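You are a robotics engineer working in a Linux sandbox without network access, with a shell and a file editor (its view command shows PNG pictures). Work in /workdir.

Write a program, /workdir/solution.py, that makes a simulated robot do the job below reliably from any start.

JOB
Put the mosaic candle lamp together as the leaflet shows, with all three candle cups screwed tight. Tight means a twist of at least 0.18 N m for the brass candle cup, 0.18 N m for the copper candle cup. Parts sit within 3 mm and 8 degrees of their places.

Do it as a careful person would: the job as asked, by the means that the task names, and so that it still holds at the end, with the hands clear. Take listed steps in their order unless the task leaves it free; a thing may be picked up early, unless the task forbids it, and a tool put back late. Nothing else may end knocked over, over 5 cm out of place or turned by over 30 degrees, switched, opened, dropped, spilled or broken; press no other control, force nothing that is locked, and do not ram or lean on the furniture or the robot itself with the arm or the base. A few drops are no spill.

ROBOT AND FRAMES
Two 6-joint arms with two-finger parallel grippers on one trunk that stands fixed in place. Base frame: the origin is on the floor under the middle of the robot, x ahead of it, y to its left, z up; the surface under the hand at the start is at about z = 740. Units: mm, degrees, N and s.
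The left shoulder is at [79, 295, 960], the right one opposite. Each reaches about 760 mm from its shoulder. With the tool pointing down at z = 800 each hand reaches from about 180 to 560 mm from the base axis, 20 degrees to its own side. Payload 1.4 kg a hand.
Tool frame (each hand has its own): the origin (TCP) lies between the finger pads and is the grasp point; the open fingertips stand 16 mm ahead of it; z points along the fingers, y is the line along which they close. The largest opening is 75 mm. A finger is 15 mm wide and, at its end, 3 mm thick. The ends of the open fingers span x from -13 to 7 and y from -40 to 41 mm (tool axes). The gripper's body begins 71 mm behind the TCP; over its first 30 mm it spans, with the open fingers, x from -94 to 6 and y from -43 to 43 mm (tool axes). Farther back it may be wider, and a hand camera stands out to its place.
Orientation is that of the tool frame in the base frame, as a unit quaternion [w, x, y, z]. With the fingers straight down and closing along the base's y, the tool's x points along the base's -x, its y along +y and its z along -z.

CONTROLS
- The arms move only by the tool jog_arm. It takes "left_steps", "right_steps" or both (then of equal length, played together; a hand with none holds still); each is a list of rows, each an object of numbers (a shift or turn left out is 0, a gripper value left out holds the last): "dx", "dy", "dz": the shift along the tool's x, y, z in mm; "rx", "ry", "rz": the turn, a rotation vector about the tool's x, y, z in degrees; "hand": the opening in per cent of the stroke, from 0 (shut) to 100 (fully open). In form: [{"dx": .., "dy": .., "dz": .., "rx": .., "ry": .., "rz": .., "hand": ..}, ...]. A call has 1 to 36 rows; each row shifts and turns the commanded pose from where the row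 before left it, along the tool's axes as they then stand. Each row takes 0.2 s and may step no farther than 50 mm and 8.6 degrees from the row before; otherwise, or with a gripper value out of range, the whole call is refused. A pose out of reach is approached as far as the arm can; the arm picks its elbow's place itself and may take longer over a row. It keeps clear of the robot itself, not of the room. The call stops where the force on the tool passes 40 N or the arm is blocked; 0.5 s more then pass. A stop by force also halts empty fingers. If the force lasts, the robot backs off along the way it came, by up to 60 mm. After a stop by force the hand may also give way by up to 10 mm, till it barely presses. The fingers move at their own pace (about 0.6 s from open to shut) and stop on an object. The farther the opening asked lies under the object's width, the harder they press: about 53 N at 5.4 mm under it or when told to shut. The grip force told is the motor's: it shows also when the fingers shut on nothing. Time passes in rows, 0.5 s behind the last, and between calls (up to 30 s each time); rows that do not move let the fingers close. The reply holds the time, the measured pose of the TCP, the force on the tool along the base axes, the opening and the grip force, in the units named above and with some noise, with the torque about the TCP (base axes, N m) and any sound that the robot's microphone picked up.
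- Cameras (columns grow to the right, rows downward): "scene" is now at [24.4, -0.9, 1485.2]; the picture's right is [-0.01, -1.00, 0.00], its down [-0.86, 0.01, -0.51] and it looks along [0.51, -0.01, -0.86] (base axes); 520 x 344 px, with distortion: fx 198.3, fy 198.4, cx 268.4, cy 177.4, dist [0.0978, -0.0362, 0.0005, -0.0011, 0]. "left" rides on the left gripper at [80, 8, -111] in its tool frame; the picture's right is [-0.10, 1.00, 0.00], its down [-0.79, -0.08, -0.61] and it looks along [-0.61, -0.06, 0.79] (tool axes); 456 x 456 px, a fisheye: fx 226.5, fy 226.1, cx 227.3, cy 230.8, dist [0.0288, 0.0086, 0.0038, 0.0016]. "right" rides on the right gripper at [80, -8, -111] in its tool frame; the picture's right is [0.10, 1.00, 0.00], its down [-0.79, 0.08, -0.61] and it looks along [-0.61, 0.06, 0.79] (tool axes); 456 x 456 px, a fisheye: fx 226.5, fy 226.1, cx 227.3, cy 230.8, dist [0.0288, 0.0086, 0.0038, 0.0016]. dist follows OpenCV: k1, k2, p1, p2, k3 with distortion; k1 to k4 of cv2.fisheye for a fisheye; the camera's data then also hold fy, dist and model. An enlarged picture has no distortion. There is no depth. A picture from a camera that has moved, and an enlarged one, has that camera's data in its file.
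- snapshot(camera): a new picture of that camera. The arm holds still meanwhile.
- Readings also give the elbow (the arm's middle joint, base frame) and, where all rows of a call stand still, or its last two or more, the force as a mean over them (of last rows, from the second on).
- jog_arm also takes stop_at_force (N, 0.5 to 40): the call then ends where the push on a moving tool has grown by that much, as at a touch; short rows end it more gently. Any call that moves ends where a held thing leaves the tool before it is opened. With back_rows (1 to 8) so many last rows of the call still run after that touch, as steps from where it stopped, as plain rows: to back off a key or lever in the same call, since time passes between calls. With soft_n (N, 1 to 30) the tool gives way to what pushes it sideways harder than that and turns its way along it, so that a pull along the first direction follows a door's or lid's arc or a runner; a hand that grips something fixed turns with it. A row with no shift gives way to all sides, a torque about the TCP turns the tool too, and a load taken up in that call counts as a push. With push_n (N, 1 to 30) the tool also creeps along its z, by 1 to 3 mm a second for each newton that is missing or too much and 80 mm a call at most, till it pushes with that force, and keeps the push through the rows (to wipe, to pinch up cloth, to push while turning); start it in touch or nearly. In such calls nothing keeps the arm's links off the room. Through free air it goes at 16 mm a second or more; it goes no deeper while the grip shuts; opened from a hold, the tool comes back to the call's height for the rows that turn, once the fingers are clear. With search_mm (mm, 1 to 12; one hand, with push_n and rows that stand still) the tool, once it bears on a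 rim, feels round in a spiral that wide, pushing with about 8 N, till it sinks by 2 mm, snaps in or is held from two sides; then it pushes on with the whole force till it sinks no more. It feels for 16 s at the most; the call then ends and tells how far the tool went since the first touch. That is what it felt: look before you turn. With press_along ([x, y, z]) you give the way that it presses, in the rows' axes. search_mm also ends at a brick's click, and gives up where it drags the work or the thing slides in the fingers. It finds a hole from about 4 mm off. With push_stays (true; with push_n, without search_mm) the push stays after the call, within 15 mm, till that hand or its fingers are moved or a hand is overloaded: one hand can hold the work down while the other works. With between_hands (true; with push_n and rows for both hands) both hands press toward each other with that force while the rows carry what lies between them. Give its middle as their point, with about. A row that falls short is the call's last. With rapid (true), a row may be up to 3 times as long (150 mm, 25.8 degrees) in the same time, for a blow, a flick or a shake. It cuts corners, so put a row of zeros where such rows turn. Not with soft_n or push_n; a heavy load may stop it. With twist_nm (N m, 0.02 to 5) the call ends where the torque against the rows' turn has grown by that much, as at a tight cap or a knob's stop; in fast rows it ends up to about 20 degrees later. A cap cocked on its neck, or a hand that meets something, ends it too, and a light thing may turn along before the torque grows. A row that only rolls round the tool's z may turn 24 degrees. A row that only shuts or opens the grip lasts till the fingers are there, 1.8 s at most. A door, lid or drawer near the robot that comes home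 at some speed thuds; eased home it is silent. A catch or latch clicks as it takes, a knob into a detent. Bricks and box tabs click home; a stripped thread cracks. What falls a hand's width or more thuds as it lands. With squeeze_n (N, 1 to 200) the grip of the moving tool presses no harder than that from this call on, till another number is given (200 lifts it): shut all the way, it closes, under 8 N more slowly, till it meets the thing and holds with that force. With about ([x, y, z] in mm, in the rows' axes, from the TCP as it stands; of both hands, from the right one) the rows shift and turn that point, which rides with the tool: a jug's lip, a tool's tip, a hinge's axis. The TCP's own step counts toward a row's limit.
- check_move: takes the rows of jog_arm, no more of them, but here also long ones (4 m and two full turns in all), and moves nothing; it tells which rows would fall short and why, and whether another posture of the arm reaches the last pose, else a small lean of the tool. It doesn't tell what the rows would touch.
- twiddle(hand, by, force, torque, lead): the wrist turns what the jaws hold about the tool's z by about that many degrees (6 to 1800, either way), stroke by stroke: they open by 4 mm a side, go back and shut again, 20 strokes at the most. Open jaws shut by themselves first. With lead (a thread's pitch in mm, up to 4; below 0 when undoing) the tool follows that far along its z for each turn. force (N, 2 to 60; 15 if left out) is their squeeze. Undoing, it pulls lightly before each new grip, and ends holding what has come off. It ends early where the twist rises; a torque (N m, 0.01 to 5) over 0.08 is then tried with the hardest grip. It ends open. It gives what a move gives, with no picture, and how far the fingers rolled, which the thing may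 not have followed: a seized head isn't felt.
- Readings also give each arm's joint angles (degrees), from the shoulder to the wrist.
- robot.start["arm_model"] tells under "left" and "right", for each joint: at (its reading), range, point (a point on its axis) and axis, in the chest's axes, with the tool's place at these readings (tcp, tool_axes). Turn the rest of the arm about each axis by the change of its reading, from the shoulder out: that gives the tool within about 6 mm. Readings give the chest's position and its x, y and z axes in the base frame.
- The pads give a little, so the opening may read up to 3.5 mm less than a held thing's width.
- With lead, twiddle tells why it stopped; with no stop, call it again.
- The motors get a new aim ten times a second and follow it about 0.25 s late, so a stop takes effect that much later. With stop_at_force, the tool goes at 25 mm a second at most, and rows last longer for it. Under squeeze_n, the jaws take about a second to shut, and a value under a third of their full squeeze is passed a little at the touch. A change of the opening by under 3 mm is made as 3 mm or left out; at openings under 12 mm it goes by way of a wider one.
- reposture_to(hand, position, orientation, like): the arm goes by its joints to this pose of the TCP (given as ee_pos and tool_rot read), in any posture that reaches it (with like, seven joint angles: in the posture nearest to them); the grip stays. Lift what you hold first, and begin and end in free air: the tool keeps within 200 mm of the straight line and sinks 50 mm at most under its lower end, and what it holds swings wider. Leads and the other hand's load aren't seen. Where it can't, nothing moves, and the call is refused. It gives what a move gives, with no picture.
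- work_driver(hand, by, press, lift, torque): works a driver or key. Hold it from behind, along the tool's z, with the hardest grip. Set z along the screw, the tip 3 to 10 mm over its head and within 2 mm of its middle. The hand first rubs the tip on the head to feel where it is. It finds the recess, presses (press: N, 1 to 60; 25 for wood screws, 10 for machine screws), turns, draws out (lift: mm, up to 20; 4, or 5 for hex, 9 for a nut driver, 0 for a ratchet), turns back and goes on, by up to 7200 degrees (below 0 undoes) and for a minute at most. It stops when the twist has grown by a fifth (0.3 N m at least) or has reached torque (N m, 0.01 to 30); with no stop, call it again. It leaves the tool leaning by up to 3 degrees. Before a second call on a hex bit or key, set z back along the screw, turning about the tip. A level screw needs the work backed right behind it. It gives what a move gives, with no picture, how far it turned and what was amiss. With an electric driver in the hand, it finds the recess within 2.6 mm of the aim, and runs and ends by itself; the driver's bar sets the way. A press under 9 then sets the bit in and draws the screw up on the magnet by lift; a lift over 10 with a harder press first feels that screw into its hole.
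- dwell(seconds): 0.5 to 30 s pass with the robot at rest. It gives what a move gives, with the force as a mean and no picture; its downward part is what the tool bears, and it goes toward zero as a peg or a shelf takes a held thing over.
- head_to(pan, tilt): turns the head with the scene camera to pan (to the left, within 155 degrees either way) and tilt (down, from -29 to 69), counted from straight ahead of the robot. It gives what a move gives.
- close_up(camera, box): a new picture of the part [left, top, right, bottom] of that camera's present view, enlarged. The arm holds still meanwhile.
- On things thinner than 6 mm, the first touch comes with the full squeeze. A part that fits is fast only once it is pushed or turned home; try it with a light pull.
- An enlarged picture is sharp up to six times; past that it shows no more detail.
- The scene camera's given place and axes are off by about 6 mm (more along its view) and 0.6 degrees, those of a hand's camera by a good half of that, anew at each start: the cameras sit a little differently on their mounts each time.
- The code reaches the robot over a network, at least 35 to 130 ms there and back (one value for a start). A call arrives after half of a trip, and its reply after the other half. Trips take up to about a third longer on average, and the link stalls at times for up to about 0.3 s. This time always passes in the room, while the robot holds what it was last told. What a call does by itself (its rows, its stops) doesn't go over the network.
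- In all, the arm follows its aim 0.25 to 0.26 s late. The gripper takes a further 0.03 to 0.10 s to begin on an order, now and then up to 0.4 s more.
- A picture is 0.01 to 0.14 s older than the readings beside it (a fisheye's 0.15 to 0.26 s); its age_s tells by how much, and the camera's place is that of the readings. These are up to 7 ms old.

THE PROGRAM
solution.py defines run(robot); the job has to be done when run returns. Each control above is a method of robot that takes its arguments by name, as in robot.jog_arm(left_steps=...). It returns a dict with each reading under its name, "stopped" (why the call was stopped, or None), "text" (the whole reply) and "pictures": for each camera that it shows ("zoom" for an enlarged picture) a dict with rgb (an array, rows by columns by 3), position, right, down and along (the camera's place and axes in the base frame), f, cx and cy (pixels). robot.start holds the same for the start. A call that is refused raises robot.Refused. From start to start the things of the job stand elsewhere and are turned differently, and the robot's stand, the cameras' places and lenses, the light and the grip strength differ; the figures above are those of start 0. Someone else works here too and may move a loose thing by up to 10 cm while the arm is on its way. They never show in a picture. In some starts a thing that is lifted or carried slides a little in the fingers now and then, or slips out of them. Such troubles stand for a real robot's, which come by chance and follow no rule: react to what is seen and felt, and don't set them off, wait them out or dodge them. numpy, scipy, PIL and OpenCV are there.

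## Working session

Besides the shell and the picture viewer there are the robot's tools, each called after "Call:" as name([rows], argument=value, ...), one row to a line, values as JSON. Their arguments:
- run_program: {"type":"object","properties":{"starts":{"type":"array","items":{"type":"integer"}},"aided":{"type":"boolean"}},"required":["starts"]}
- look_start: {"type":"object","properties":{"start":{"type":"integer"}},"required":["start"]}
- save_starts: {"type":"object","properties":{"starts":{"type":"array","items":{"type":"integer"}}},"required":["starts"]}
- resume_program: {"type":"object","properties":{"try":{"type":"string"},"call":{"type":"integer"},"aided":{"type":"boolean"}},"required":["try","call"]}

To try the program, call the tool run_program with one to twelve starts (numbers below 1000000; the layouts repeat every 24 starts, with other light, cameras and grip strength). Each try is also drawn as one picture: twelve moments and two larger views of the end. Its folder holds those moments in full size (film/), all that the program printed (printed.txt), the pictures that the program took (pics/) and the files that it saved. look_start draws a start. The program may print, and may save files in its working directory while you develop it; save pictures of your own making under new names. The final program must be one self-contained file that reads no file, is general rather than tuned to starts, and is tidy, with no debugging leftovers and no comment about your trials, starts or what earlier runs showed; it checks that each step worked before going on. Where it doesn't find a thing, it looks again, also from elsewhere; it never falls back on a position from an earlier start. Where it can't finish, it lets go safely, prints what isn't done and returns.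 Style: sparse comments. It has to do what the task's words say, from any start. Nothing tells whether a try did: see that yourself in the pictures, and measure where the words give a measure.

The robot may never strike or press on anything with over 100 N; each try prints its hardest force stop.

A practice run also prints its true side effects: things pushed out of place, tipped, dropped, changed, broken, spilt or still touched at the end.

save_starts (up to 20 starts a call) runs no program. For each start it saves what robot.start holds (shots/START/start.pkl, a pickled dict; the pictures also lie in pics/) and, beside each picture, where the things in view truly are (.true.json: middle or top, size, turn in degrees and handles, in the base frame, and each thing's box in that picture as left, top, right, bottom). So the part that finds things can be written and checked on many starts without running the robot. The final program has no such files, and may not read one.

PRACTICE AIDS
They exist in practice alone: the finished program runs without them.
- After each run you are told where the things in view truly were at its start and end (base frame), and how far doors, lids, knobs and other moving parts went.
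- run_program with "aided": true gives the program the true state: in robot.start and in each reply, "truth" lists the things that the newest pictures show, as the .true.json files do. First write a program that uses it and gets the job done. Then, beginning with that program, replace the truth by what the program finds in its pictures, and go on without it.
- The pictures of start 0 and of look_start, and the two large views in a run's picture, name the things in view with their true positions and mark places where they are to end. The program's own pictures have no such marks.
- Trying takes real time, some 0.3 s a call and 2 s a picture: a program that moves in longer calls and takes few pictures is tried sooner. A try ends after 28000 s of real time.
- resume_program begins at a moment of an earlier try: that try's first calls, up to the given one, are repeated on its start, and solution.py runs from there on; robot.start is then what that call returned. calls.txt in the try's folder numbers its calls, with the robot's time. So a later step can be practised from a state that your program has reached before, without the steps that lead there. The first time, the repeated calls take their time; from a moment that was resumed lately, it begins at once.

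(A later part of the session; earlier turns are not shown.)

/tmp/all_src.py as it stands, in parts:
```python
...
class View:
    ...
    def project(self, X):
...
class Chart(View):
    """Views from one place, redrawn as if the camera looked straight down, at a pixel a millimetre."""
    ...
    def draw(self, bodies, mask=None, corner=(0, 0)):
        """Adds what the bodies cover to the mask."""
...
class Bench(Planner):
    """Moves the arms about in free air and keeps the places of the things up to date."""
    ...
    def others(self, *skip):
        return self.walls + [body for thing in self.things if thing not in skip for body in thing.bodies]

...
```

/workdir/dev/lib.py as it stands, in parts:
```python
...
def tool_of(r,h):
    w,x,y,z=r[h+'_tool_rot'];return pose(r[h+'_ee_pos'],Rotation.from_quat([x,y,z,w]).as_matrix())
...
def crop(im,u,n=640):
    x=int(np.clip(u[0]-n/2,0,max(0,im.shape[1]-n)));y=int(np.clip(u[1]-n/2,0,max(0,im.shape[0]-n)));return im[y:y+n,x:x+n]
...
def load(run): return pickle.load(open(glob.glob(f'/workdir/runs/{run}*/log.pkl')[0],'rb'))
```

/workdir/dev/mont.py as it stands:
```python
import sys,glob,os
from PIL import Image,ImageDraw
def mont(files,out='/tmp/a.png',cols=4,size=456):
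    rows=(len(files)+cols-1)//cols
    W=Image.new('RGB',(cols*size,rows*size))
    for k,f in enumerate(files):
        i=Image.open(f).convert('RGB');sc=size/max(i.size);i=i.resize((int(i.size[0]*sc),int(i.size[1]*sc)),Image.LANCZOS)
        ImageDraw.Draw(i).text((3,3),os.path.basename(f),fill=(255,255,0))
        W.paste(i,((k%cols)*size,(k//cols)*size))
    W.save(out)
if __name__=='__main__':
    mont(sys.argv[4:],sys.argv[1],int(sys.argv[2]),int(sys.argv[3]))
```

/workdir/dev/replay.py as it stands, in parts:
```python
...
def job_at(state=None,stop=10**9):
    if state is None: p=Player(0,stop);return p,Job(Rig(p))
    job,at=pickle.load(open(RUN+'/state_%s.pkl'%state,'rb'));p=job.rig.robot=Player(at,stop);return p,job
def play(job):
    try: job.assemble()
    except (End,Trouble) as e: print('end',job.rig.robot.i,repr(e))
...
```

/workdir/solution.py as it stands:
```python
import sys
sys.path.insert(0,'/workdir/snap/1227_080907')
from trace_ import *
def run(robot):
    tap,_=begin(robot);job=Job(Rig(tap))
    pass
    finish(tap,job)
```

```bash
cd /workdir/dev; cat > /tmp/t2.py <<'E'
import sys;sys.path.insert(0,'/workdir/dev')
from lib import *
for f in sorted(glob.glob('/workdir/runs/027*/log.pkl')):
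    L=pickle.load(open(f,'rb'))
    for i,(n,k,r) in enumerate(L):
        if n=='jog_arm':
            h='left' if 'left_steps' in k else 'right';rows=k[h+'_steps']
            if len(rows)==10 and L[i-1][0]=='jog_arm' and len(L[i-1][1].get(h+'_steps',[]))==1 and r[h+'_grip_force']>20:
                T=tool_of(r,h);d=T[:3,:3]@np.sum([[x.get(c,0) for c in('dx','dy','dz')] for x in rows],0);w=T[:3,:3]@np.sum([[x.get(c,0) for c in('rx','ry','rz')] for x in rows],0)
                print(f[-10:-8],i,'gap',r[h+'_finger_gap'],'cmd',d.round(1),w.round(1),'F',L[i-1][2][h+'_wrist_force'],L[i-1][2][h+'_ft_torque'],'->',r[h+'_wrist_force'],r[h+'_ft_torque'],'open',(tool_of(L[i+1][2],h)-T)[:3,3].round(1))
E
python3 /tmp/t2.py; cd ..; grep -h "slid" runs/027*/notes.txt | cut -c1-420; grep -c . runs/027_start7/printed.txt
```

```text
t2 175 gap 7.8 cmd [ -5.5 -27.4 -34.2] [-7.5  3.2 -2.7] F [2.3, -1.9, -11.7] [0.21, -0.13, -0.02] -> [-4.8, -8.3, 9.0] [-0.16, 0.03, -0.04] open [ 0.3 -0.3  0.6]
t2 383 gap 31.0 cmd [ 5.2 -0.5  1. ] [-0.7 -1.5  0.6] F [0.1, 0.0, 0.0] [0.09, -0.1, 0.1] -> [-1.3, 0.8, 2.2] [-0.07, 0.13, 0.02] open [0.6 0.4 0.1]
t4 145 gap 7.7 cmd [ -8.4 -25.7 -32.7] [-7.7  2.9 -3.2] F [4.1, 0.5, -12.9] [0.3, -0.08, -0.12] -> [-0.2, -12.2, 10.6] [0.93, 0.28, 0.12] open [5.  0.  1.2]
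t4 316 gap 4.6 cmd [ 5.8 -4.5 -2.6] [-1.6 -1.9 -0.4] F [-4.0, 2.6, 1.2] [-0.15, -0.15, 0.01] -> [-0.1, -0.6, 4.2] [-0.15, 0.07, -0.02] open [-0.1  0.   0.6]
t4 363 gap 31.0 cmd [ 1.9 -1.1 -0.6] [-0.3 -0.9 -0.2] F [2.8, -1.1, 0.8] [0.0, -0.07, 0.03] -> [-1.6, 0.3, 5.6] [0.08, 0.19, -0.04] open [ 0.4 -0.5  0.8]
t4 431 gap 31.0 cmd [-0.6  3.8 -3.3] [0.4 0.7 0.3] F [-0.4, 0.2, -0.1] [-0.08, -0.08, 0.0] -> [-0.8, -0.4, -0.2] [-0.07, -0.05, -0.08] open [ 0.6 -0.6  0.7]
t5 200 gap 7.8 cmd [ 10.6 -17.6 -25.9] [-5.3 -2.  -4.6] F [1.7, 0.4, -8.9] [-0.48, -0.36, 0.01] -> [-3.6, -13.2, 15.7] [-0.37, -0.41, -0.11] open [-0.6 -0.4 -3.4]
t5 370 gap 31.1 cmd [ 5.8 -0.4  1. ] [ 0.5 -1.3 -0.6] F [1.3, -2.0, 2.6] [-0.01, 0.02, 0.03] -> [3.0, -1.1, 3.8] [-0.14, 0.1, 0.1] open [-0.5  0.1 -0.3]
t6 140 gap 8.0 cmd [ -5.  -17.3 -23.1] [-5.5  1.4 -2.6] F [0.7, -2.3, -11.3] [0.23, -0.1, -0.05] -> [0.9, -0.2, 2.5] [-0.54, 0.33, 0.07] open [ 0.4 -0.2  0.1]
t7 243 gap 7.7 cmd [-14.1 -19.5 -36. ] [-6.   6.3 -2.2] F [2.2, -0.6, -13.1] [0.25, -0.03, -0.04] -> [-5.0, -7.7, 8.7] [0.0, 0.03, -0.02] open [-0.2  0.6 -0.6]
t7 424 gap 31.0 cmd [1.9 0.2 0. ] [ 0.  -0.7 -0.3] F [3.0, -2.0, 2.9] [0.08, -0.12, 0.02] -> [-1.8, -0.1, 1.1] [0.01, 0.03, 0.09] open [ 2.1 -0.1  2.1]
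t8 298 gap 7.8 cmd [  5.1 -14.2 -25.8] [-5.5  1.4 -4.8] F [1.2, -2.2, -13.0] [-0.19, -0.49, -0.07] -> [-1.2, -2.0, 1.9] [-0.19, -0.2, 0.02] open [-0.3 -0.5 -0.3]
t8 481 gap 31.1 cmd [ 8.7  0.6 -0.4] [ 0.5 -2.3  0.2] F [3.7, -1.8, 0.8] [0.0, 0.03, 0.03] -> [-0.3, -1.8, 3.8] [-0.12, 0.04, 0.0] open [ 1.6  0.3 -0.3]
  slid z0 t0 F1,3 | z2 t0 F5,-3 | z3 t1 F8,-10 | z3 t2 F8,-9 | z4 t3 F7,-9 | z4 t2 F8,-8 | z4 t1 F8,-12 | z4 t1 F7,-11 | z5 t0 F6,-11 | z5 t1 F6,-12 | z5 t0 F6,-12 | z6 t0 F6,-13 | z6 t0 F5,-13 | z6 t1 F7,-11 | z7 t0 F4,-13 | z7 t0 F4,-13 | z2 t1 F10,9 goal [290.  60.] 75.56005049995463 is [289.04  53.71] (array([ 2. , -4.7, -0.2]), -104.0, 0)
  slid z0 t0 F5,2 | z-0 t0 F2,2 | z-0 t0 F5,1 | z1 t1 F3,2 | z1 t1 F3,-0 | z1 t1 F4,0 | z1 t0 F5,1 | z1 t0 F5,0 | z1 t0 F4,0 | z1 t0 F4,1 | z1 t0 F2,1 | z1 t0 F5,-0 | z1 t1 F4,0 | z1 t1 F2,0 | z1 t1 F3,0 | z1 t1 F3,2 | z-0 t1 F2,2 goal [664.95 -18.03] 20.274560570958553 is [663.66 -16.59] (array([ 0.3, -5.4, -0.5]), -160.0, 0)
  slid z0 t0 F2,1 | z1 t0 F2,-5 | z4 t1 F4,-11 | z5 t2 F7,-10 | z7 t4 F9,-5 | z6 t3 F8,-6 | z6 t2 F9,-8 | z6 t1 F7,-10 | z6 t1 F6,-11 | z7 t1 F5,-11 | z7 t1 F5,-13 | z8 t1 F5,-14 | z7 t0 F5,-10 | z8 t0 F4,-12 | z8 t1 F5,-10 | z8 t0 F3,-12 | z5 t1 F12,11 goal [290.  -0.] 81.79302629815919 is [288.42  -8.07] (array([ 0.6,  3.1, -0.2]), -10.0, 0)
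  slid z0 t0 F1,2 | z0 t0 F1,3 | z0 t0 F2,2 | z0 t0 F1,3 | z1 t1 F0,1 | z1 t1 F5,1 | z1 t1 F3,0 | z1 t0 F3,1 | z2 t1 F2,1 | z1 t1 F1,1 | z2 t0 F1,1 | z2 t1 F6,1 | z2 t1 F5,0 | z2 t1 F3,1 | z2 t1 F1,1 | z2 t1 F3,-0 | z1 t2 F1,4 goal [683.99  61.07] 118.59891197193826 is [681.28  61.21] (array([-3.3,  3.8, -0.5]), -62.0, 0)
  slid z0 t0 F4,1 | z0 t0 F5,2 | z0 t0 F1,2 | z0 t1 F5,2 | z1 t0 F4,1 | z1 t0 F1,-0 | z1 t1 F4,-0 | z1 t0 F5,1 | z1 t1 F4,0 | z1 t1 F5,1 | z1 t0 F5,-0 | z1 t0 F3,1 | z1 t0 F3,-2 | z1 t1 F4,-2 | z1 t1 F4,-0 | z1 t1 F3,-0 | z-1 t0 F2,6 goal [653.78 114.54] 117.27270793987907 is [650.94 114.36] (array([-1.9,  4.6, -0.5]), -63.0, 0)
  slid z0 t0 F3,1 | z0 t0 F2,0 | z0 t0 F2,1 | z-1 t0 F4,-0 | z-1 t0 F3,0 | z-1 t1 F3,0 | z-1 t0 F3,1 | z-1 t0 F3,-0 | z-1 t1 F3,-0 | z-2 t0 F2,-0 | z-1 t1 F3,-0 | z-1 t1 F2,0 | z-1 t0 F3,-0 | z-1 t0 F2,-0 | z-1 t0 F1,-1 | z-1 t0 F3,0 | z-1 t0 F1,-0 goal [495.67 258.16] 140.01643070599795 is [497.21 259.97] (array([-3.2,  2. , -0.5]), -40.0, 0)
  slid z0 t0 F1,2 | z2 t0 F1,-4 | z4 t0 F7,-10 | z5 t1 F10,-10 | z7 t1 F10,-5 | z8 t1 F10,-4 | z7 t1 F9,-5 | z8 t1 F10,-5 | z7 t1 F9,-5 | z6 t0 F8,-7 | z7 t0 F8,-10 | z8 t0 F6,-8 | z8 t0 F8,-7 | z8 t0 F7,-9 | z8 t0 F2,-14 | z8 t0 F2,-9 goal [290.  30.] -84.81706260205598 is [286.4   25.19] (array([-3.4, -0.2, -0.2]), -175.0, 0)
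  slid z0 t0 F3,2 | z-0 t0 F2,2 | z-0 t0 F2,3 | z0 t0 F4,3 | z0 t2 F4,3 | z-0 t0 F2,1 | z-0 t1 F3,3 | z-0 t1 F4,2 | z-1 t0 F4,3 | z-1 t1 F4,2 | z-1 t0 F5,2 | z-1 t0 F1,1 | z-1 t0 F5,3 | z-1 t0 F5,3 | z-1 t0 F5,2 | z-1 t0 F4,2 | z-1 t0 F3,4 goal [586.8  330.48] 114.86907457822363 is [588.62 329.3 ] (array([-6.6,  0.7, -0.5]), -64.0, 0)
  slid z0 t0 F3,2 | z2 t0 F2,-6 | z2 t1 F5,-10 | z3 t1 F8,-9 | z3 t2 F7,-7 | z3 t2 F6,-11 | z2 t2 F6,-13 | z2 t2 F6,-14 | z2 t1 F5,-11 | z1 t1 F6,-14 | z1 t1 F5,-13 | z0 t0 F6,-14 | z0 t0 F4,-15 | z0 t1 F4,-15 | z0 t1 F3,-16 | z0 t1 F2,-14 | z-3 t1 F1,2 goal [290.   0.] 1.3576455963810827 is [288.17  -2.3 ] (array([ 0.8, -1.7, -0.2]), 0.0, 0)
  slid z0 t0 F3,3 | z2 t0 F2,-1 | z4 t0 F8,-7 | z4 t2 F10,-8 | z4 t2 F9,-10 | z3 t2 F8,-10 | z3 t2 F8,-11 | z3 t2 F7,-11 | z3 t2 F7,-10 | z2 t2 F7,-11 | z2 t2 F7,-12 | z2 t1 F6,-12 | z1 t1 F6,-13 | z0 t1 F5,-14 | z0 t0 F4,-12 | z0 t0 F3,-14 | z-3 t0 F9,9 goal [310. -30.] 137.647065734394 is [308.89 -32.47] (array([ 2.1,  1.5, -0.2]), 148.0, 0)
  slid z0 t0 F4,0 | z0 t0 F4,0 | z0 t0 F3,1 | z0 t0 F3,2 | z1 t1 F1,1 | z1 t0 F0,1 | z0 t0 F3,2 | z0 t0 F2,1 | z0 t0 F0,0 | z0 t0 F2,-0 | z-0 t0 F4,3 | z-0 t0 F1,1 | z0 t0 F6,3 | z0 t0 F6,1 | z-0 t0 F4,0 | z-0 t0 F2,3 | z-0 t1 F2,1 goal [608.34 307.8 ] 114.72535644273249 is [605.85 306.65] (array([-0.8,  0.3, -0.5]), -67.0, 0)
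  slid z0 t0 F5,1 | z2 t0 F6,-3 | z4 t0 F10,-8 | z4 t2 F11,-8 | z4 t2 F10,-9 | z4 t2 F9,-9 | z3 t2 F8,-13 | z4 t1 F7,-11 | z4 t1 F5,-12 | z4 t1 F7,-14 | z4 t1 F6,-15 | z4 t0 F3,-16 | z3 t0 F3,-18 | z3 t0 F2,-13 | z2 t0 F2,-11 | z2 t0 F1,-11 | z-0 t1 F2,2 goal [290. -30.] -165.3730824852989 is [288.88 -32.39] (array([-6.9,  4.4, -0.2]), -4.0, 0)
  slid z0 t0 F1,4 | z0 t0 F1,3 | z0 t0 F0,2 | z1 t1 F2,-0 | z1 t2 F2,2 | z1 t1 F3,2 | z1 t0 F3,1 | z1 t0 F3,2 | z0 t1 F3,2 | z0 t0 F5,2 | z1 t0 F4,2 | z1 t0 F6,-0 | z1 t1 F5,0 | z1 t1 F3,1 | z1 t1 F5,1 | z1 t1 F4,1 | z0 t0 F2,4 goal [585.39 402.07] 120.29938340555515 is [587.75 401.94] (array([-6.7,  2.1, -0.5]), -60.0, 0)
0
```

```bash
cd /workdir/dev; cat > alarm.py <<'E'
import sys;sys.path.insert(0,'/workdir/dev')
from replay import *
p,job=job_at(sys.argv[2] if sys.argv[2]!='-' else None,int(sys.argv[3]))
g=Bench.glance;ci=Chart.__init__;last={}
def init(s,v): ci(s,v);last['c']=s
Chart.__init__=init
def glance(s,arm,spot):
    n=len(s.alarms)
    try: g(s,arm,spot)
    except Trouble:
        c=last['c'];im=c.rgb.copy();A=np.array(s.alarms[n:]);print(p.i,A.mean(0).round(),spot.round())
        known=c.draw([PLATFORM,*s.others()]);cv2.drawContours(im,cv2.findContours(known,cv2.RETR_LIST,cv2.CHAIN_APPROX_NONE)[0],-1,(255,255,0),1)
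        cv2.drawContours(im,cv2.findContours(c.solid.astype(np.uint8),cv2.RETR_LIST,cv2.CHAIN_APPROX_NONE)[0],-1,(0,255,0),1)
        U=c.project(A)
        for u in U: cv2.circle(im,tuple(u.astype(int)),2,(255,0,255),-1)
        cv2.imwrite('/tmp/al_%s_%d.png'%(sys.argv[1][-1],p.i),crop(im,U.mean(0),400)[...,::-1]);raise
Bench.glance=glance
play(job)
E
rm -f /tmp/al_*; (python3 alarm.py 027_start2 00u0 272; python3 alarm.py 027_start8 00u0 325) & python3 alarm.py 027_start1 00u0 178;  python3 alarm.py 027_start4 00u0 90; wait; python3 mont.py /tmp/a.png 4 400 /tmp/al_*
```

```text
185 [476. 182. 740.] [504. 338. 753.]
199 [481. 212. 740.] [504. 338. 753.]
269 [392.  54. 740.] [393. 221. 762.]
end 272 End()
176 [298. 391. 740.] [280. 380. 740.]
end 178 End()
88 [ 503. -244.  740.] [476. -80. 826.]
end 90 End()
307 [ 364. -290.  740.] [ 300. -260.  753.]
321 [ 254. -124.  740.] [ 300. -259.  753.]
end 325 End()
```

View /tmp/a.png

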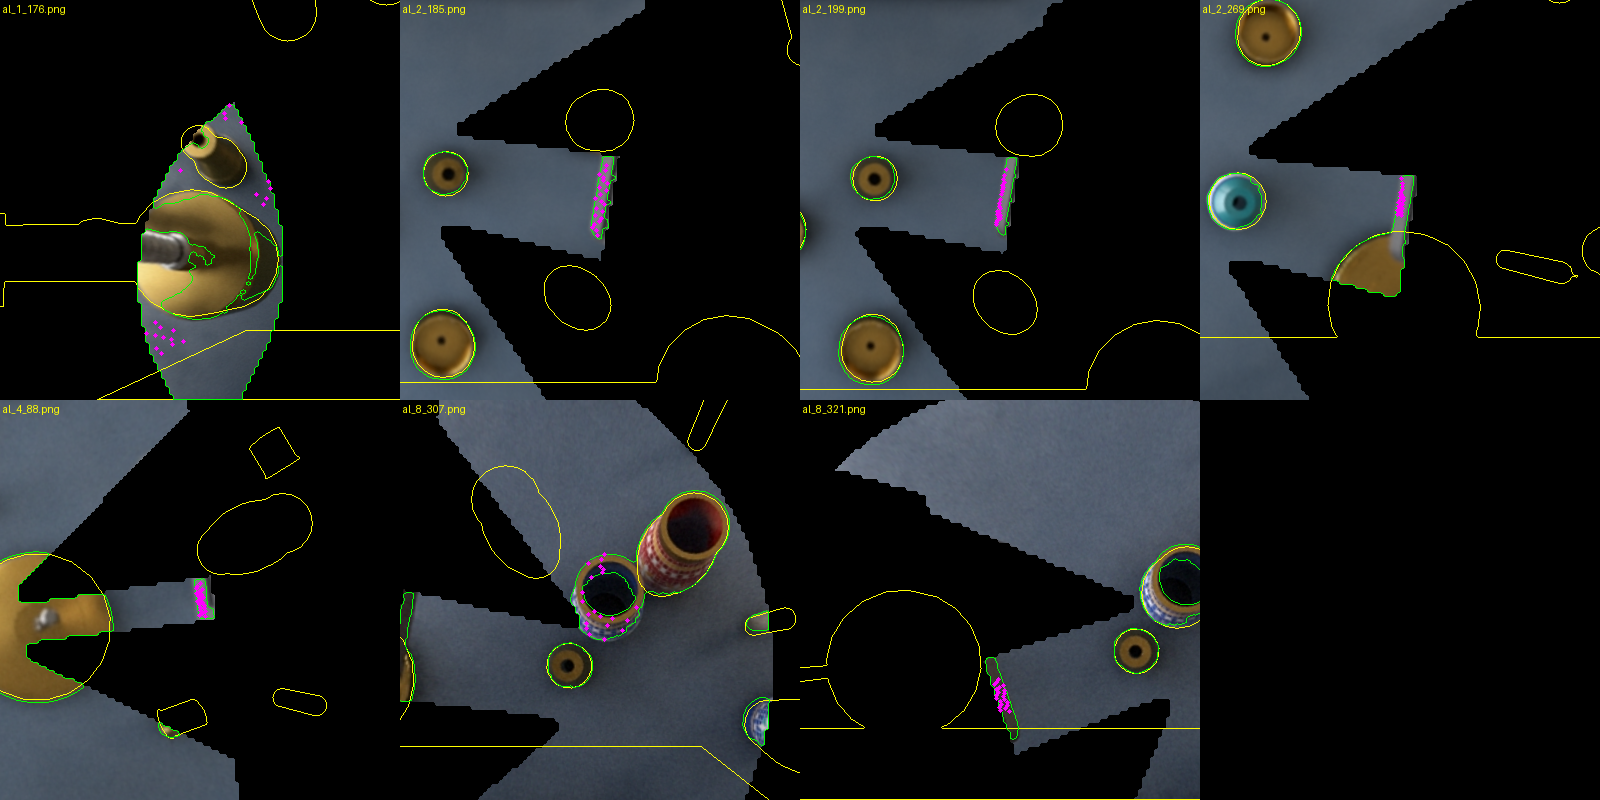

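```bash
cd /workdir; python3 - <<'E'
import glob,re
out=[]
for f in sorted(glob.glob('runs/027*/notes.txt')):
    for l in open(f):
        m=re.match(r'  fit (\d+_\d+_look) (\w+ \w+) m(\S+) n (\d+) s(\d+)(.*)',l)
        if m and float(m[3])<.53: print(f[-11],re.sub(' +',' ',l.strip()));out.append(f.replace('notes.txt','fits/'+m[1]+'.jpg'))
open('/tmp/l.txt','w').write(' '.join(out))
E
python3 dev/mont.py /tmp/a.png 6 330 $(cat /tmp/l.txt)
```

```text
2 fit 0031_14_look white candle m0.00 n 0 s15 [0. 0. 0. 0. 0. 0.]
2 fit 0032_15_look white candle m0.00 n 0 s27 [0. 0. 0. 0. 0. 0.]
2 fit 0623_159_look brass bar m0.49 n 35 s6 [ 0.02 -0.4 -0.22 0. -0. -0.01]
2 fit 0689_175_look brass bar m0.51 n 178 s6 [ 0.51 -0.33 0.76 -0.03 0.01 0.33]
4 fit 0371_114_look brass bar m0.52 n 811 s6 [ 0.68 -1.01 0.17 -0.24 -0.14 0.14]
4 fit 0373_115_look brass bar m0.49 n 914 s6 [-0.21 1.18 0.5 0.03 -0.12 0.33]
4 fit 0389_117_look brass bar m0.51 n 828 s6 [ 0.45 -1.17 -0.21 -0.1 -0.07 0.05]
4 fit 0392_118_look brass bar m0.52 n 902 s6 [-1.63 -0.56 0.33 0.16 0.03 0.08]
4 fit 0577_156_look brass bar m0.38 n 164 s6 [-2.38 0.56 -0.85 0.01 -0. 0.07]
4 fit 0581_163_look brass bar m0.42 n 121 s7 [ 0.21 0.89 -0.19 -0.01 -0. 0.11]
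4 fit 1088_374_look copper cup m0.32 n 328 s6 [ 0.26 1.17 -0.07 0.02 -0.01 -0.41]
5 fit 0044_22_look white candle m0.00 n 0 s8 [0. 0. 0. 0. 0. 0.]
5 fit 0045_23_look white candle m0.00 n 0 s25 [0. 0. 0. 0. 0. 0.]
5 fit 0100_46_look blue shade m0.32 n 372 s7 [-0.13 1.38 1.56 -0.07 0.04 -0.01]
5 fit 0101_47_look blue shade m0.35 n 162 s24 [ 0.98 1.34 0.71 -0.02 0.02 -0. ]
5 fit 0134_90_look blue shade m0.51 n 367 s7 [-1.22 0.6 -0.75 -0.02 -0.07 -0. ]
5 fit 0331_137_look brass bar m0.52 n 203 s7 [ 0. -0.05 -1.76 0.04 0.03 -0.1 ]
5 fit 1075_398_look copper cup m0.52 n 313 s6 [-1.75 0.35 1.59 0.05 -0.06 -0.15]
5 fit 1077_399_look copper cup m0.49 n 311 s6 [-1.7 0.57 0.2 0.05 -0.05 -0.07]
5 fit 1105_403_look copper cup m0.12 n 193 s10 [-9.31 -3.48 -0.11 -0.01 0.01 -1.47]
6 fit 0046_24_look red shade m0.31 n 295 s9 [-1.01 -3.51 -3.17 0.12 0.16 -0.43]
6 fit 0047_25_look red shade m0.45 n 253 s25 [ 43.02 -17.44 6.81 0. -0.37 0.17]
7 fit 0571_161_look brass bar m0.47 n 118 s6 [-0.52 -0.87 -0.52 0.02 -0. -0.09]
7 fit 0596_173_look brass bar m0.51 n 188 s6 [-1.67 -1.5 -0.43 -0.03 0.01 0.14]
7 fit 0617_175_look brass bar m0.45 n 137 s6 [ 0.21 -0.14 -0.28 -0.01 -0. 0.05]
8 fit 0041_21_look blue shade m0.47 n 172 s25 [-8.54 14.96 1.81 1.21 -0.95 3.3 ]
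8 fit 0046_24_look blue shade m0.52 n 231 s17 [ 0.13 3.19 2.23 0.05 -0.22 0.09]
8 fit 0047_25_look white candle m0.47 n 93 s13 [ 4.28 -8.89 5.82 -0.8 -0.6 0.25]
```

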